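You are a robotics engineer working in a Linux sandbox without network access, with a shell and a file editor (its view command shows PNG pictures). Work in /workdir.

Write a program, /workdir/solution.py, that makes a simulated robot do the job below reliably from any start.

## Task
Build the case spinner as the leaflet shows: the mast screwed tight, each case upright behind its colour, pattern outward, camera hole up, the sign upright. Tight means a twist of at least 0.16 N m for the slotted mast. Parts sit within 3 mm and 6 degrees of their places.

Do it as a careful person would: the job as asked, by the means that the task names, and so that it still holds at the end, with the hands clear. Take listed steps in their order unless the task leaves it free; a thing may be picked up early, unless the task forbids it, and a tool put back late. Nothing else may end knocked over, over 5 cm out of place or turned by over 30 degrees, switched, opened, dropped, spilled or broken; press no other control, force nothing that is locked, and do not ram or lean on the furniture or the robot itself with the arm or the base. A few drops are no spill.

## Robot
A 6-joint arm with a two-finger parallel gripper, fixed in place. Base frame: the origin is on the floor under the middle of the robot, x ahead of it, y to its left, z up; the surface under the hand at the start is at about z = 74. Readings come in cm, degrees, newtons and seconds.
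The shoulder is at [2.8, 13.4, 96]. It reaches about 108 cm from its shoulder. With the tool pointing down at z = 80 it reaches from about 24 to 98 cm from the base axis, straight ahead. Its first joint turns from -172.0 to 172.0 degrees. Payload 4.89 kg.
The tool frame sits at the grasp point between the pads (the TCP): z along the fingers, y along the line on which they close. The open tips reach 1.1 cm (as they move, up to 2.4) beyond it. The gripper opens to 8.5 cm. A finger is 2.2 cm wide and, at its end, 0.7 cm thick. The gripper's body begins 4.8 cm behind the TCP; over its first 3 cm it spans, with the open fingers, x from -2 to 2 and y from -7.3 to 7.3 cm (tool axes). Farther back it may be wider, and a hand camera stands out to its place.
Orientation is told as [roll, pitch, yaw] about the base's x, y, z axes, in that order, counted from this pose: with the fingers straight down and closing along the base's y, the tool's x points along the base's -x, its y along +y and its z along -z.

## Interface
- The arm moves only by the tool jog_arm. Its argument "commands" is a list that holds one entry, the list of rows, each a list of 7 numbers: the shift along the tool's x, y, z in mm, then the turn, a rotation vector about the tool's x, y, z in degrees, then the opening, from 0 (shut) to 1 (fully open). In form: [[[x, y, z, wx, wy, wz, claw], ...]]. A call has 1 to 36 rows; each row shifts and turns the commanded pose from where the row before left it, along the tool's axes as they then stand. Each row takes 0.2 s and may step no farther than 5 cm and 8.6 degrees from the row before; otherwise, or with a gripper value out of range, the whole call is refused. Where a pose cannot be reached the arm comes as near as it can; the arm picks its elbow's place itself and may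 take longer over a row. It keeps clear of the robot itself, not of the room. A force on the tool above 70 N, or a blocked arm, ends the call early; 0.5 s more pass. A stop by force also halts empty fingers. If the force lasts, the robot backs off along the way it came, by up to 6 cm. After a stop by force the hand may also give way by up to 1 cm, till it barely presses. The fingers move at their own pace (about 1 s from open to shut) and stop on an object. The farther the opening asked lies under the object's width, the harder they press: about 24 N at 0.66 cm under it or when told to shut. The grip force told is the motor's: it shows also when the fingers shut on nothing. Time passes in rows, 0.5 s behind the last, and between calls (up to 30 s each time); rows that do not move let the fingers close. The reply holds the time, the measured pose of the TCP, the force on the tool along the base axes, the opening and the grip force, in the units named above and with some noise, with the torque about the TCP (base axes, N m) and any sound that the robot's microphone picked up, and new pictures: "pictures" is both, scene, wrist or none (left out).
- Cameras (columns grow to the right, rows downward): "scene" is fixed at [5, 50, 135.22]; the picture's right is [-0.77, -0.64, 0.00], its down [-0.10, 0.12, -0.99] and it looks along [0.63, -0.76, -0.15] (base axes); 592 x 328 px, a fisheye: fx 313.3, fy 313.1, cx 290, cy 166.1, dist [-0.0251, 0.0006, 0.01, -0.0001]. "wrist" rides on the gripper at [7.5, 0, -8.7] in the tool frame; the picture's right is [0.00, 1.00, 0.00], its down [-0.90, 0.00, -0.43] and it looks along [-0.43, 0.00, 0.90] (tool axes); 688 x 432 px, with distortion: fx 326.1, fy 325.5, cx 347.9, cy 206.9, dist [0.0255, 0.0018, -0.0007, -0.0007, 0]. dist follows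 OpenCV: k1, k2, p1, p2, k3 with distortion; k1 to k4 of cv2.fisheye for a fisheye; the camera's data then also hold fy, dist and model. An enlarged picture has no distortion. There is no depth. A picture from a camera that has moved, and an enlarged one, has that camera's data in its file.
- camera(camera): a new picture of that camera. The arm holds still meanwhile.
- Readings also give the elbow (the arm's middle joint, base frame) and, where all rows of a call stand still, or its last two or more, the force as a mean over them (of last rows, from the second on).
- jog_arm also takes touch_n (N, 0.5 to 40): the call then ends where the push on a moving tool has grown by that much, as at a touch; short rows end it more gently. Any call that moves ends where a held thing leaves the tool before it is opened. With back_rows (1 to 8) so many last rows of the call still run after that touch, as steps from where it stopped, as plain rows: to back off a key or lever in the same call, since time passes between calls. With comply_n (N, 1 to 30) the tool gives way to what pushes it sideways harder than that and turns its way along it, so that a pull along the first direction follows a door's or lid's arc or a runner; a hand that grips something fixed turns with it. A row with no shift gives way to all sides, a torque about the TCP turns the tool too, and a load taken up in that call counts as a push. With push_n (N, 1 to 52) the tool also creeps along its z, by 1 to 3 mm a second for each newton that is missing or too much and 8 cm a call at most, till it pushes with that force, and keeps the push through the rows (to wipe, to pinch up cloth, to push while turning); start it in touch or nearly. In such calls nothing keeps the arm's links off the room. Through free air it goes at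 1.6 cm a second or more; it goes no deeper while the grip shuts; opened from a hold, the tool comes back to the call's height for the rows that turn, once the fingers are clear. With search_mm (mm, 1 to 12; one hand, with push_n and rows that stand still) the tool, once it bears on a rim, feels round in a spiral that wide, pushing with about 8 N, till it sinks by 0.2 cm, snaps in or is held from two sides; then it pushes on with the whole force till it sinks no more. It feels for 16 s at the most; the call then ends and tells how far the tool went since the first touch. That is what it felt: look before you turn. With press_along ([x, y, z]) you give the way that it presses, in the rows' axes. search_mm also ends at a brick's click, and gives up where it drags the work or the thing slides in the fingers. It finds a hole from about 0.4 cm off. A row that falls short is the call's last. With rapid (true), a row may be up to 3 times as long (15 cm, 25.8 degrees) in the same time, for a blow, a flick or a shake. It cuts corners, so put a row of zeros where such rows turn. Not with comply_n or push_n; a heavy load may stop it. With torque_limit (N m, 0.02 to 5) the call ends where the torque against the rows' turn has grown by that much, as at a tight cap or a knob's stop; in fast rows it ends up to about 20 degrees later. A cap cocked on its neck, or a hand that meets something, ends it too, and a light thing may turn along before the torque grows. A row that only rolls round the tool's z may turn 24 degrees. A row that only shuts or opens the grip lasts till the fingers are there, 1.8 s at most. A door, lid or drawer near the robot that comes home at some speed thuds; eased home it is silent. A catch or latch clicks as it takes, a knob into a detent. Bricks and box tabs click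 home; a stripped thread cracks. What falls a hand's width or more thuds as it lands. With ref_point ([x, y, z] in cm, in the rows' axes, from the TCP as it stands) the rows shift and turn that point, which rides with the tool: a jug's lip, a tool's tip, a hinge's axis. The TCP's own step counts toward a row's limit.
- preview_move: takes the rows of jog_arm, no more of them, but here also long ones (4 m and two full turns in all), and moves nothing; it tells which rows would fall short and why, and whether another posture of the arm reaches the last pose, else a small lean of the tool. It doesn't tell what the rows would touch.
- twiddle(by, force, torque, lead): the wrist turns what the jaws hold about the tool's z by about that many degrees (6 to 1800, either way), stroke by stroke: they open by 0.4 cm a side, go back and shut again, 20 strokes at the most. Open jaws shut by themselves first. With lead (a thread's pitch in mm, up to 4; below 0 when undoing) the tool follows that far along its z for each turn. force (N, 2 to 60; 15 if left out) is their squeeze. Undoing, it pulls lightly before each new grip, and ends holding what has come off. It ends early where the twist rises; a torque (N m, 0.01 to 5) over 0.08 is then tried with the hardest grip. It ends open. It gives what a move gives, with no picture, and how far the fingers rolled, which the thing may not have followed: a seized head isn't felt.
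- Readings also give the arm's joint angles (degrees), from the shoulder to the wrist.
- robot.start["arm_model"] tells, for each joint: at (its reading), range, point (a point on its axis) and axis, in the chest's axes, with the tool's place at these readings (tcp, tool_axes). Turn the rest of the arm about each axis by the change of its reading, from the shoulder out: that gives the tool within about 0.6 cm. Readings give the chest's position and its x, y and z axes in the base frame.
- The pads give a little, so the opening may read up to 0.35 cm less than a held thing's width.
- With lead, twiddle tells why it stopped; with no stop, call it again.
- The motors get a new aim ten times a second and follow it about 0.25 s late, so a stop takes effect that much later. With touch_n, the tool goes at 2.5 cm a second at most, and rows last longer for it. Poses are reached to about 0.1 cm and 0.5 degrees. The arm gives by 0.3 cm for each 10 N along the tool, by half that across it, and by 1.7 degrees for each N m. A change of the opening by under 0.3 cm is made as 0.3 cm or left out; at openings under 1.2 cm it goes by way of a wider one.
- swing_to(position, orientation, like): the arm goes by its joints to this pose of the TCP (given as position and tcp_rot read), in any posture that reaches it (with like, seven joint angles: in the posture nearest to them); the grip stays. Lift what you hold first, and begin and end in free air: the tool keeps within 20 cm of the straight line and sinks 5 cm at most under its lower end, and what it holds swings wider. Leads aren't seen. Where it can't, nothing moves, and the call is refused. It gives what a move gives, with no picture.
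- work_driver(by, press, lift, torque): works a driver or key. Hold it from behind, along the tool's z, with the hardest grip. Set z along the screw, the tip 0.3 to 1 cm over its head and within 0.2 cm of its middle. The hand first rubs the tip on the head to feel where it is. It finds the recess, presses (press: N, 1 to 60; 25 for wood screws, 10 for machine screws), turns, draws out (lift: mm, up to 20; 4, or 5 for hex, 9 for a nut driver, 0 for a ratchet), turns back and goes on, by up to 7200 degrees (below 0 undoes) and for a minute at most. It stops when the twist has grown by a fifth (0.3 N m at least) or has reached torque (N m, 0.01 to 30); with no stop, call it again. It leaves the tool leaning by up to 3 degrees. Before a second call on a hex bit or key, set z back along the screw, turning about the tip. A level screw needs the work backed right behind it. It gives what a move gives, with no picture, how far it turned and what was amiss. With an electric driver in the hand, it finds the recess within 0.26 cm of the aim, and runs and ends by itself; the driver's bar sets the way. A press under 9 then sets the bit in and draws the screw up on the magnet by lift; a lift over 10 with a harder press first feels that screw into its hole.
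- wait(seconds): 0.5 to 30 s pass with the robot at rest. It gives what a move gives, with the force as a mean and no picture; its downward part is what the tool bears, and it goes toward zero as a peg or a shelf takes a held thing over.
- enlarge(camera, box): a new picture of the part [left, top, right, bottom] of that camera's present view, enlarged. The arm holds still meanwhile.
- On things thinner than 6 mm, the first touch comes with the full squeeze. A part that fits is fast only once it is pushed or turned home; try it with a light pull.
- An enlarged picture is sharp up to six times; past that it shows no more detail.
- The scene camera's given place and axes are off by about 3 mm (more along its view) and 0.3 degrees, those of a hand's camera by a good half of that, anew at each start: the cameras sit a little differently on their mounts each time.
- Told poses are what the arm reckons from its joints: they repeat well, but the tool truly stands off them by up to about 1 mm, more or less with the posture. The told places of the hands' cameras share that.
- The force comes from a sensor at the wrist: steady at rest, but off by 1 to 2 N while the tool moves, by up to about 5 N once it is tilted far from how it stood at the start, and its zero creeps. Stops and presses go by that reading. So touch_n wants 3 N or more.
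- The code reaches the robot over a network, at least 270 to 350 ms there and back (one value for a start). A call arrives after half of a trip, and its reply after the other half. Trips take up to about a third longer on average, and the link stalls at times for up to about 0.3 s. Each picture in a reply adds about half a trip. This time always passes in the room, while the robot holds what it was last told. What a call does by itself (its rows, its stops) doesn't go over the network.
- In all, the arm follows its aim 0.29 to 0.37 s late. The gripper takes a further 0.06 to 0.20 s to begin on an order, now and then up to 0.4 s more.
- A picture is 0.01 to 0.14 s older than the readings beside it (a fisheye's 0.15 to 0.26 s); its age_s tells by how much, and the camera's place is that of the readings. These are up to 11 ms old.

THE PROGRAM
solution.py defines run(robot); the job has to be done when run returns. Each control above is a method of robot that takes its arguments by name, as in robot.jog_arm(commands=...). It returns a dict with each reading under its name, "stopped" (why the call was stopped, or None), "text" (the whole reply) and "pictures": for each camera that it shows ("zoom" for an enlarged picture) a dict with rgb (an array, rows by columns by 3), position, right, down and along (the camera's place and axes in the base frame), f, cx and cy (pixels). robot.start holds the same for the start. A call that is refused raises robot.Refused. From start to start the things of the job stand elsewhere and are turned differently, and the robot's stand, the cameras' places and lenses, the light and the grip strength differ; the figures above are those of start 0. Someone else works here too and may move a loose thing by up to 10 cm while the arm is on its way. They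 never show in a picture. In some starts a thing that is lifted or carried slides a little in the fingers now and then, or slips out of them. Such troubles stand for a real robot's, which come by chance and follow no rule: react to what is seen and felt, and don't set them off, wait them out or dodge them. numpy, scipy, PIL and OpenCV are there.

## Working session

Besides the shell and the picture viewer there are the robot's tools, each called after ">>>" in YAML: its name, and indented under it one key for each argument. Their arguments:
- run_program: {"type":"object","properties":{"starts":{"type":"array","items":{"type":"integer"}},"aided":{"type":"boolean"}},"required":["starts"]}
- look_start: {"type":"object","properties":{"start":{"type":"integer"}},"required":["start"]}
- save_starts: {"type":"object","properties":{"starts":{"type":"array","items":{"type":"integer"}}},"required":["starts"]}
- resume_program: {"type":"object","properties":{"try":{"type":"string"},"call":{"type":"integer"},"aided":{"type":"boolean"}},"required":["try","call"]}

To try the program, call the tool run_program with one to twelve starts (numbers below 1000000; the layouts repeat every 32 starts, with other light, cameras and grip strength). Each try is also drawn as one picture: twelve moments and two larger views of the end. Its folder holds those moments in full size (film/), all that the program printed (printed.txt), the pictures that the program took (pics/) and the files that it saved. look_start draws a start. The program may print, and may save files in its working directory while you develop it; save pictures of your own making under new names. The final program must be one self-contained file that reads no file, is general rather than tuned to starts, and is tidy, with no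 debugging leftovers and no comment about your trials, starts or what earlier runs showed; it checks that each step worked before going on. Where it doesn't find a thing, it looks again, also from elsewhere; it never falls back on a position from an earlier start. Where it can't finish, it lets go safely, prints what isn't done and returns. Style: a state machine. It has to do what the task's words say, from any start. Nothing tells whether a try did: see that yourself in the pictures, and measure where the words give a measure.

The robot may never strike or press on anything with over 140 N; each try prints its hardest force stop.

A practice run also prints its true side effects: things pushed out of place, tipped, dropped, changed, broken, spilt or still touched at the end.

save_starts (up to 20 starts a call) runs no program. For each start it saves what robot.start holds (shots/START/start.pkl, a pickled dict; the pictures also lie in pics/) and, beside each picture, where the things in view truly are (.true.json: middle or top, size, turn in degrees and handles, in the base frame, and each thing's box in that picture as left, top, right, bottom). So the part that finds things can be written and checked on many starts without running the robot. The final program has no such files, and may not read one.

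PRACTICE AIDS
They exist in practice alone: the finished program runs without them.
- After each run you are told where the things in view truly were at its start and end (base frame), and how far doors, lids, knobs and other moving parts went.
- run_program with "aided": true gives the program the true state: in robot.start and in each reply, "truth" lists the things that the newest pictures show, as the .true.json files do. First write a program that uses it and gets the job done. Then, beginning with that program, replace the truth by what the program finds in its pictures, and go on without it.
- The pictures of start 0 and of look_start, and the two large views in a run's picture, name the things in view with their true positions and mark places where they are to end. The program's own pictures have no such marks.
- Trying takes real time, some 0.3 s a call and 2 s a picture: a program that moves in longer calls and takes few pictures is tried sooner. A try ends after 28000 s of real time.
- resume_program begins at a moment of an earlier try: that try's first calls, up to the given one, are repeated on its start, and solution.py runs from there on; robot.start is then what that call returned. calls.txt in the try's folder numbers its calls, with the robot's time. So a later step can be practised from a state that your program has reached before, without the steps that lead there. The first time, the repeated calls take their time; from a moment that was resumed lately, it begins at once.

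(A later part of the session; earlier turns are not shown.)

```bash
cd /workdir; for s in 12; do echo == $s; grep -v "^CARRY\|^CHOOSE\|^REACH\|^TAKE\|^SEAT" runs/012_start$s/log.txt | cut -c1-170; done; tail -12 runs/012_start17/log.txt | cut -c1-200
```

```text
== 12
SURVEY call=0 t=0 cpu=0
  follow[24] mat s=0.72 n=460 d=[ 0.03  0.24 -0.12] r=[-0.06  0.15 -0.17] 
  missing [] cam [0.   0.01 0.19] [0.07 0.03 0.17]
  plan the ring on the post cost=2.5 from [52.39 13.28 75.43] upright att=[ 0.02 -0.    0.02] to att=[-0.02  0.13 -0.  ] tcp=[0.   0.   2.39] w=4.8 open=7.2
  at pick: err [0.12 0.06 0.24] tilt 6.3/0
    [31] jog_arm t=83 p=[52.65, 13.13, 77.26] F=[0.7, -0.2, 0.6] w=7.24  
  width 4.67
  follow[35] ring s=0.86 n=77 d=[-0.07 -0.02 -0.01] r=[-0.35 -5.32 -0.  ] err [0.07 0.06 0.19] tilt 5.2/6
  follow[35] foot s=0.91 n=78 d=[ 0.03 -0.02 -0.02] r=[-0.01 -0.    0.  ] err [0.06 0.07 0.14] tilt 0.1/0
  follow[37] ring s=0.89 n=77 d=[ 0.03 -0.   -0.06] r=[-0.32 -1.12  0.  ] err [-0.01  0.07  0.2 ] tilt 1.2/1
  follow[37] foot s=0.90 n=76 d=[-0.02  0.01  0.  ] r=[-0.01 -0.   -0.  ] err [0.04 0.08 0.15] tilt 0.1/0
  follow[39] ring s=0.88 n=77 d=[ 0.01  0.   -0.01] r=[-0.28 -0.34  0.  ] err [0.1  0.08 0.2 ] tilt 0.5/1
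  follow[39] foot s=0.90 n=76 d=[ 0.05 -0.02  0.01] r=[-0.01 -0.    0.  ] err [0.09 0.06 0.15] tilt 0.1/0
  follow[41] ring s=0.89 n=78 d=[ 0.01  0.   -0.01] r=[-0.24 -0.18  0.  ] err [0.09 0.08 0.21] tilt 0.8/1
  follow[41] foot s=0.90 n=75 d=[-0.03  0.04  0.01] r=[-0.01 -0.    0.  ] err [0.06 0.1  0.17] tilt 0.1/0
    [43] jog_arm t=108 p=[64.81, 16.53, 78.75] F=[1.3, -2.7, 2.7] w=4.64  
    [44] jog_arm t=109 p=[64.78, 16.53, 78.47] F=[1.8, -2.2, 4.0] w=4.64  
CHECK call=47 t=115 cpu=20
  follow[52] foot s=0.93 n=220 d=[-0.02 -0.01 -0.04] r=[ 0.    0.04 -0.  ] err [0.04 0.09 0.13] tilt 0.2/0
  follow[52] ring s=0.77 n=107 d=[-0.03 -0.03  0.03] r=[-0.36 -0.91 -0.01] err [-0.    0.03  0.23] tilt 0.8/0
  miss the ring on the post 0.05 1.0 d=[-0.03  0.04 -0.  ]
>> Done: the ring on the post
  plan the disc on the post cost=0.1 from [60.   44.58 76.22] upright att=[-0.09 -0.03 20.03] to att=[-0.05  0.17 -0.  ] tcp=[0.   0.   3.29] w=3.4 open=5.8
  at pick: err [0.03 0.08 0.05] dyaw 0.0 tilt 0.0/0
    [59] jog_arm t=141 p=[60.02, 44.53, 77.97] F=[-0.3, 0.2, 0.1] w=5.79  
  width 3.4
  follow[63] disc s=0.91 n=330 d=[-0.05 -0.01  0.07] r=[ 0.04  0.12 -0.01] err [0.11 0.04 0.1 ] dyaw 0.0 tilt 0.4/0
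  follow[65] disc s=0.91 n=330 d=[ 0. -0.  0.] r=[ 0.02 -0.    0.  ] err [0.04 0.05 0.14] dyaw 0.1 tilt 0.4/0
  follow[67] disc s=0.91 n=330 d=[-0. -0. -0.] r=[ 0.01 -0.   -0.  ] err [0.04 0.06 0.11] dyaw 0.1 tilt 0.4/0
  follow[69] disc s=0.91 n=330 d=[-0. -0.  0.] r=[ 0. -0.  0.] err [0.04 0.06 0.1 ] dyaw 0.1 tilt 0.4/0
    [70] jog_arm t=164 p=[64.57, 16.54, 80.1] F=[-0.2, 0.4, 0.9] w=3.4 stopped in row 34: the force on the tool changed by as much as was asked; the commanded pose now li
CHECK call=73 t=170 cpu=21
  follow[78] disc s=0.88 n=840 d=[-0.04 -0.03 -0.07] r=[-0.08 -0.13 -0.06] err [0.06 0.1  0.04] dyaw 0.0 tilt 0.1/0
  miss the disc on the post 0.15 0.2 d=[ 0.02  0.02 -0.14]
>> Done: the disc on the post
  plan the collar on the post cost=2.2 from [61.   30.09 75.37] upright att=[-0.  0. 45.] to att=[-0.05  0.17 15.  ] tcp=[0.   0.   2.63] w=3.0 open=5.4
  at pick: err [0.04 0.07 0.15] tilt 0.0/0
    [85] jog_arm t=198 p=[61.02, 29.95, 77.42] F=[0.6, 0.5, 0.3] w=5.43  
  width 2.96
  follow[89] collar s=0.81 n=46 d=[0.02 0.01 0.14] r=[ 0.17 -0.18 -0.  ] err [0.05 0.15 0.14] tilt 0.1/1
  follow[89] disc s=0.91 n=432 d=[0.04 0.02 0.06] r=[-0.01  0.01  0.03] err [0.1  0.12 0.09] dyaw 0.1 tilt 0.1/0
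  follow[91] collar s=0.80 n=46 d=[-0.   -0.    0.01] r=[-0.01  0.1  -0.  ] err [0.11 0.09 0.11] tilt 0.1/1
  follow[91] disc s=0.92 n=434 d=[ 0.01  0.01 -0.03] r=[-0.03  0.04 -0.01] err [0.1  0.13 0.07] dyaw 0.1 tilt 0.1/0
  follow[93] collar s=0.76 n=46 d=[-0.01 -0.01  0.01] r=[-0.42  0.52 -0.  ] err [0.12 0.13 0.12] tilt 0.8/1
  follow[93] disc s=0.91 n=437 d=[-0.01 -0.    0.  ] r=[-0.02  0.01  0.  ] err [0.09 0.13 0.07] dyaw 0.1 tilt 0.1/0
  follow[95] collar s=0.75 n=46 d=[-0.01 -0.01  0.01] r=[-0.08  0.15 -0.  ] err [0.11 0.13 0.13] tilt 0.9/1
  follow[95] disc s=0.92 n=437 d=[ 0. -0.  0.] r=[-0.01  0.01 -0.01] err [0.1  0.13 0.08] dyaw 0.1 tilt 0.1/0
    [97] jog_arm t=218 p=[64.51, 16.54, 81.98] F=[0.7, 0.3, 0.6] w=2.89 stopped in row 20: the force on the tool changed by as much as was asked; the commanded pose now l
CHECK call=100 t=223 cpu=23
  follow[105] disc s=0.87 n=791 d=[-0.04 -0.02 -0.02] r=[-0.02  0.02  0.02] err [0.06 0.11 0.06] dyaw 0.1 tilt 0.2/0
  follow[105] collar s=0.89 n=80 d=[-0.08 -0.03 -0.03] r=[0.3  0.3  0.01] err [0.01 0.02 0.16] tilt 1.1/0
  miss the collar on the post 0.09 1.0 d=[-0.04  0.04 -0.07]
>> Done: the collar on the post
  plan the mast on the post cost=0.0 from [68.01  2.59 82.84] upright att=[0.   0.07 0.  ] to att=[-0.05  0.17 -0.  ] tcp=[ 0.    0.   15.81] w=3.2 open=5.6
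  at pick: err [0.05 0.07 0.11] tilt 0.0/0
    [112] jog_arm t=248 p=[67.99, 2.4, 90.61] F=[0.6, 0.2, 0.5] w=5.6  
  width 3.19
  follow[116] mast s=0.87 n=116 d=[-0.09  0.08  0.04] r=[0.36 0.57 0.  ] err [0.03 0.12 0.06] tilt 0.8/1
  follow[116] disc s=0.87 n=410 d=[0.04 0.03 0.  ] r=[ 0.   -0.01  0.03] err [0.1  0.14 0.07] dyaw 0.1 tilt 0.2/0
  follow[118] mast s=0.87 n=116 d=[0.01 0.01 0.01] r=[ 0.04 -0.06  0.  ] err [0.06 0.04 0.15] tilt 0.8/1
  follow[118] disc s=0.88 n=412 d=[-0.   -0.02  0.01] r=[ 0.   -0.01 -0.03] err [0.09 0.12 0.07] dyaw 0.1 tilt 0.1/0
  follow[120] mast s=0.88 n=116 d=[ 0.  0. -0.] r=[0.01 0.   0.  ] err [0.07 0.09 0.09] tilt 0.8/1
  follow[120] disc s=0.88 n=410 d=[-0.01 -0.02 -0.02] r=[-0.01  0.01  0.03] err [0.08 0.1  0.05] dyaw 0.1 tilt 0.2/0
  follow[122] mast s=0.88 n=116 d=[-0. -0. -0.] r=[-0.01  0.02  0.  ] err [0.07 0.03 0.13] tilt 0.8/1
  follow[122] disc s=0.86 n=412 d=[0.01 0.01 0.01] r=[ 0.01 -0.02 -0.03] err [0.1  0.11 0.07] dyaw 0.1 tilt 0.1/0
    [124] jog_arm t=267 p=[64.5, 16.47, 96.75] F=[0.2, 3.7, 1.2] w=3.19 stopped in row 13: the force on the tool changed by as much as was asked; the commanded pose now l
TIGHTEN call=124 t=267 cpu=24
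    [125] twiddle t=333 p=[64.48, 16.53, 96.48] F=[1.0, 0.7, 0.5] w=4.85  ['fingers rolled: 1050.0']
    [126] twiddle t=380 p=[64.47, 16.5, 96.38] F=[0.6, 0.3, 0.5] w=4.85 the twist at the wrist rose to the torque asked for ['fingers rolled: 383.0']
CHECK call=129 t=385 cpu=24
  follow[134] disc s=0.92 n=509 d=[-0.02 -0.04 -0.02] r=[-0.   -0.   -0.05] err [0.07 0.08 0.04] dyaw 0.0 tilt 0.1/0
  follow[134] mast s=0.88 n=188 d=[-0.01 -0.04 -0.09] r=[ 0.07 -0.11  0.  ] err [0.04 0.05 0.09] tilt 0.1/0
  miss the mast on the post 0.10 0.1 d=[-0.01 -0.04 -0.09]
>> Done: the mast on the post
  plan the holder behind green cost=1.0 from [ 61.12 -14.71  77.92] upright att=[  1.22 -14.95   4.77] to att=[  0.01 -14.87   0.02] tcp=[-3.35  0.    3.7 ] w=1.86 open=3
  at pick: err [-0.    0.13  0.2 ] dyaw -0.3 tilt 0.0/0
    [141] jog_arm t=419 p=[57.68, -15.06, 78.58] F=[1.1, 1.0, -0.1] w=3.91  
  width 1.88
  follow[145] holder s=0.88 n=60 d=[ 0.03 -0.01  0.01] r=[ 0.04 -0.39 -0.08] err [-0.01  0.11  0.21] dyaw 0.1 tilt 0.4/0
  follow[145] disc s=0.80 n=343 d=[-0.03  0.06  0.04] r=[ 0.06 -0.04  0.06] err [0.04 0.13 0.08] dyaw 0.1 tilt 0.1/0
  follow[147] holder s=0.88 n=60 d=[ 0.01  0.   -0.01] r=[ 0.06 -0.05  0.01] err [0.02 0.07 0.2 ] dyaw 0.1 tilt 0.5/0
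  follow[147] disc s=0.80 n=341 d=[ 0.01 -0.01  0.01] r=[-0.02 -0.02 -0.01] err [0.05 0.13 0.09] dyaw 0.1 tilt 0.1/0
  follow[149] holder s=0.88 n=60 d=[-0.  0.  0.] r=[0.04 0.02 0.03] err [0.01 0.07 0.18] dyaw 0.2 tilt 0.5/0
  follow[149] disc s=0.80 n=340 d=[-0.01 -0.01 -0.  ] r=[-0.03 -0.02 -0.01] err [0.04 0.12 0.09] dyaw 0.1 tilt 0.1/0
  follow[151] holder s=0.88 n=60 d=[ 0.01 -0.   -0.  ] r=[-0.03 -0.03 -0.01] err [0.02 0.07 0.25] dyaw 0.1 tilt 0.5/0
  follow[151] disc s=0.80 n=343 d=[0.04 0.01 0.  ] r=[-0.   -0.03 -0.02] err [0.08 0.13 0.09] dyaw 0.0 tilt 0.0/0
    [153] jog_arm t=440 p=[61.19, 10.7, 81.01] F=[1.7, 0.4, 1.1] w=1.88 stopped in row 15: the force on the tool changed by as much as was asked; the commanded pose now l
CHECK call=156 t=446 cpu=30
  follow[161] disc s=0.86 n=569 d=[-0.04 -0.01 -0.03] r=[0.01 0.05 0.54] err [0.04 0.12 0.06] dyaw -0.4 tilt 0.1/0
  follow[161] holder s=0.83 n=221 d=[-0.02 -0.01 -0.09] r=[-0.33  0.77  0.02] err [0.07 0.11 0.05] dyaw 0.2 tilt 0.2/0
  miss the holder behind green 0.13 0.4 d=[ 0.06 -0.02 -0.11]
>> Done: the holder behind green
  plan the holder behind pink cost=1.3 from [45.94 -8.73 77.03] upright att=[-15.     0.34 -91.55] to att=[  0.17 -14.92   0.57] tcp=[3.35 0.   3.7 ] w=1.86 open=3.9
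  at pick: err [0.   0.1  0.14] dyaw 0.4 tilt 0.0/0
    [168] jog_arm t=476 p=[46.02, -5.4, 77.67] F=[2.0, 0.8, 1.2] w=3.84  
  width 1.88
  follow[173] holder s=0.75 n=58 d=[-0.02  0.01  0.15] r=[0.07 0.32 0.2 ] err [-0.04  0.05  0.22] dyaw -0.3 tilt 0.3/0
  follow[173] disc s=0.69 n=237 d=[ 0.   -0.04  0.01] r=[0.05 0.01 0.15] err [0.05 0.08 0.07] dyaw -0.3 tilt 0.1/0
  follow[175] holder s=0.75 n=58 d=[ 0.01 -0.    0.01] r=[-0.11 -0.07  0.03] err [-0.05  0.04  0.24] dyaw -0.2 tilt 0.3/0
  follow[175] disc s=0.69 n=237 d=[-0. -0.  0.] r=[ 0.05 -0.01  0.02] err [0.04 0.08 0.07] dyaw -0.3 tilt 0.1/0
  follow[177] holder s=0.80 n=59 d=[-0.03 -0.   -0.03] r=[-0.03  0.21  0.05] err [0.01 0.04 0.2 ] dyaw -0.2 tilt 0.5/0
  follow[177] disc s=0.69 n=243 d=[-0.01  0.02 -0.  ] r=[ 0.04 -0.    0.02] err [0.03 0.1  0.07] dyaw -0.2 tilt 0.2/0
  follow[179] holder s=0.75 n=58 d=[ 0.02 -0.    0.02] r=[-0.02 -0.12 -0.01] err [-0.05  0.03  0.26] dyaw -0.2 tilt 0.4/0
  follow[179] disc s=0.70 n=238 d=[ 0.01 -0.01  0.  ] r=[ 0.01 -0.01 -0.02] err [0.04 0.1  0.07] dyaw -0.3 tilt 0.2/0
    [181] jog_arm t=502 p=[61.03, 22.23, 80.95] F=[1.3, 0.9, 1.7] w=1.88 stopped in row 15: the force on the tool changed by as much as was asked; the commanded pose now 
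CHECK call=184 t=507 cpu=34
  follow[189] disc s=0.92 n=503 d=[ 0.01 -0.05 -0.04] r=[-0.14 -0.01 -0.19] err [0.05 0.05 0.03] dyaw -0.4 tilt 0.1/0
  follow[189] holder s=0.83 n=234 d=[-0.02 -0.   -0.14] r=[ 0.13 -1.04 -0.1 ] err [0.03 0.04 0.03] dyaw -0.3 tilt 0.6/0
  miss the holder behind pink 0.10 0.6 d=[-0.01  0.   -0.1 ]
>> Done: the holder behind pink
  plan the holder behind blue cost=2.5 from [50.   24.88 77.87] upright att=[15.    0.1  90.56] to att=[15.04  0.19 90.55] tcp=[-2.65  0.78  6.35] w=0.3 open=2.3
  at pick: err [0.02 0.05 0.05] dyaw 0.4 tilt 0.0/0
    [196] jog_arm t=540 p=[49.16, 22.11, 81.07] F=[0.3, -0.3, 0.0] w=2.28  
  width 0.29
  follow[200] holder s=0.88 n=68 d=[-0.07 -0.04  0.23] r=[-0.14  0.17 -0.06] err [ 0.02 -0.05  0.21] dyaw -0.4 tilt 0.3/0
  follow[200] disc s=0.82 n=326 d=[ 0.   -0.04  0.03] r=[-0.08  0.02 -0.02] err [0.05 0.01 0.07] dyaw -0.5 tilt 0.1/0
  follow[202] holder s=0.88 n=70 d=[-0.01 -0.01 -0.03] r=[-0.01  0.64 -0.07] err [ 0.02 -0.01  0.31] dyaw -0.5 tilt 1.0/0
  follow[202] disc s=0.80 n=326 d=[-0.01  0.02  0.05] r=[-0.05  0.03 -0.01] err [0.04 0.03 0.11] dyaw -0.5 tilt 0.1/0
  follow[204] holder s=0.88 n=68 d=[0.   0.   0.04] r=[ 0.05 -0.53 -0.04] err [ 0.13 -0.07  0.24] dyaw -0.6 tilt 0.6/1
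  follow[204] disc s=0.81 n=323 d=[ 0.03 -0.   -0.02] r=[-0.02 -0.03 -0.04] err [0.07 0.03 0.1 ] dyaw -0.5 tilt 0.1/0
  follow[206] holder s=0.88 n=70 d=[-0.01 -0.01 -0.03] r=[-0.06  0.6  -0.04] err [0.07 0.02 0.31] dyaw -0.6 tilt 0.2/1
  follow[206] disc s=0.81 n=322 d=[ 0.   -0.01  0.  ] r=[-0.02 -0.    0.02] err [0.07 0.03 0.1 ] dyaw -0.5 tilt 0.2/0
    [208] jog_arm t=562 p=[69.57, 13.88, 83.52] F=[0.3, 0.6, 0.6] w=0.29 stopped in row 15: the force on the tool changed by as much as was asked; the commanded pose now 
CHECK call=211 t=568 cpu=39
  follow[216] disc s=0.77 n=340 d=[-0.05  0.05 -0.05] r=[0.06 0.05 0.62] err [0.03 0.07 0.05] dyaw 0.1 tilt 0.1/0
  follow[216] holder s=0.82 n=238 d=[ 0.12  0.01 -0.44] r=[-1.49 -0.42  0.26] err [ 0.01  0.09 -0.2 ] dyaw -0.4 tilt 1.4/0
  miss the holder behind blue 0.34 1.6 d=[ 0.02 -0.06 -0.34]
>> Trouble in state CHECK: the holder behind blue is off by 0.34 cm and 1.6 degrees
RECOVER call=216 t=577 cpu=39
GIVE_UP call=216 t=577 cpu=39
>> Not done: the holder behind blue, the holder behind orange, the blue case in its holder, the pink case in its holder, the orange case in its holder, the green case in 
END t=577 cpu=39 setbacks=1
>> Done: the disc on the post
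CHOOSE call=79 t=182 cpu=22
  plan the collar on the post cost=2.4 from [66.11 14.96 75.14] upright att=[ -0.     0.   -15.04] to att=[ -0.09   0.3  -15.  ] tcp=[0.   0.   2.63] w=3.0 open=5.4
REACH call=79 t=182 cpu=23
  at pick: err [ 0.12 -0.04 -0.09] tilt 0.0/0
TAKE call=83 t=189 cpu=23
    [86] jog_arm t=198 p=[65.96, 14.94, 77.07] F=[0.2, 0.6, 0.4] w=5.38  
>> Trouble in state TAKE: the fingers did not shut on the collar
RECOVER call=88 t=202 cpu=23
GIVE_UP call=88 t=202 cpu=23
>> Not done: the collar on the post, the mast on the post, the holder behind blue, the holder behind pink, the holder behind orange, the holder behind green, the blue case in its holder, the pink case
END t=202 cpu=23 setbacks=1
```

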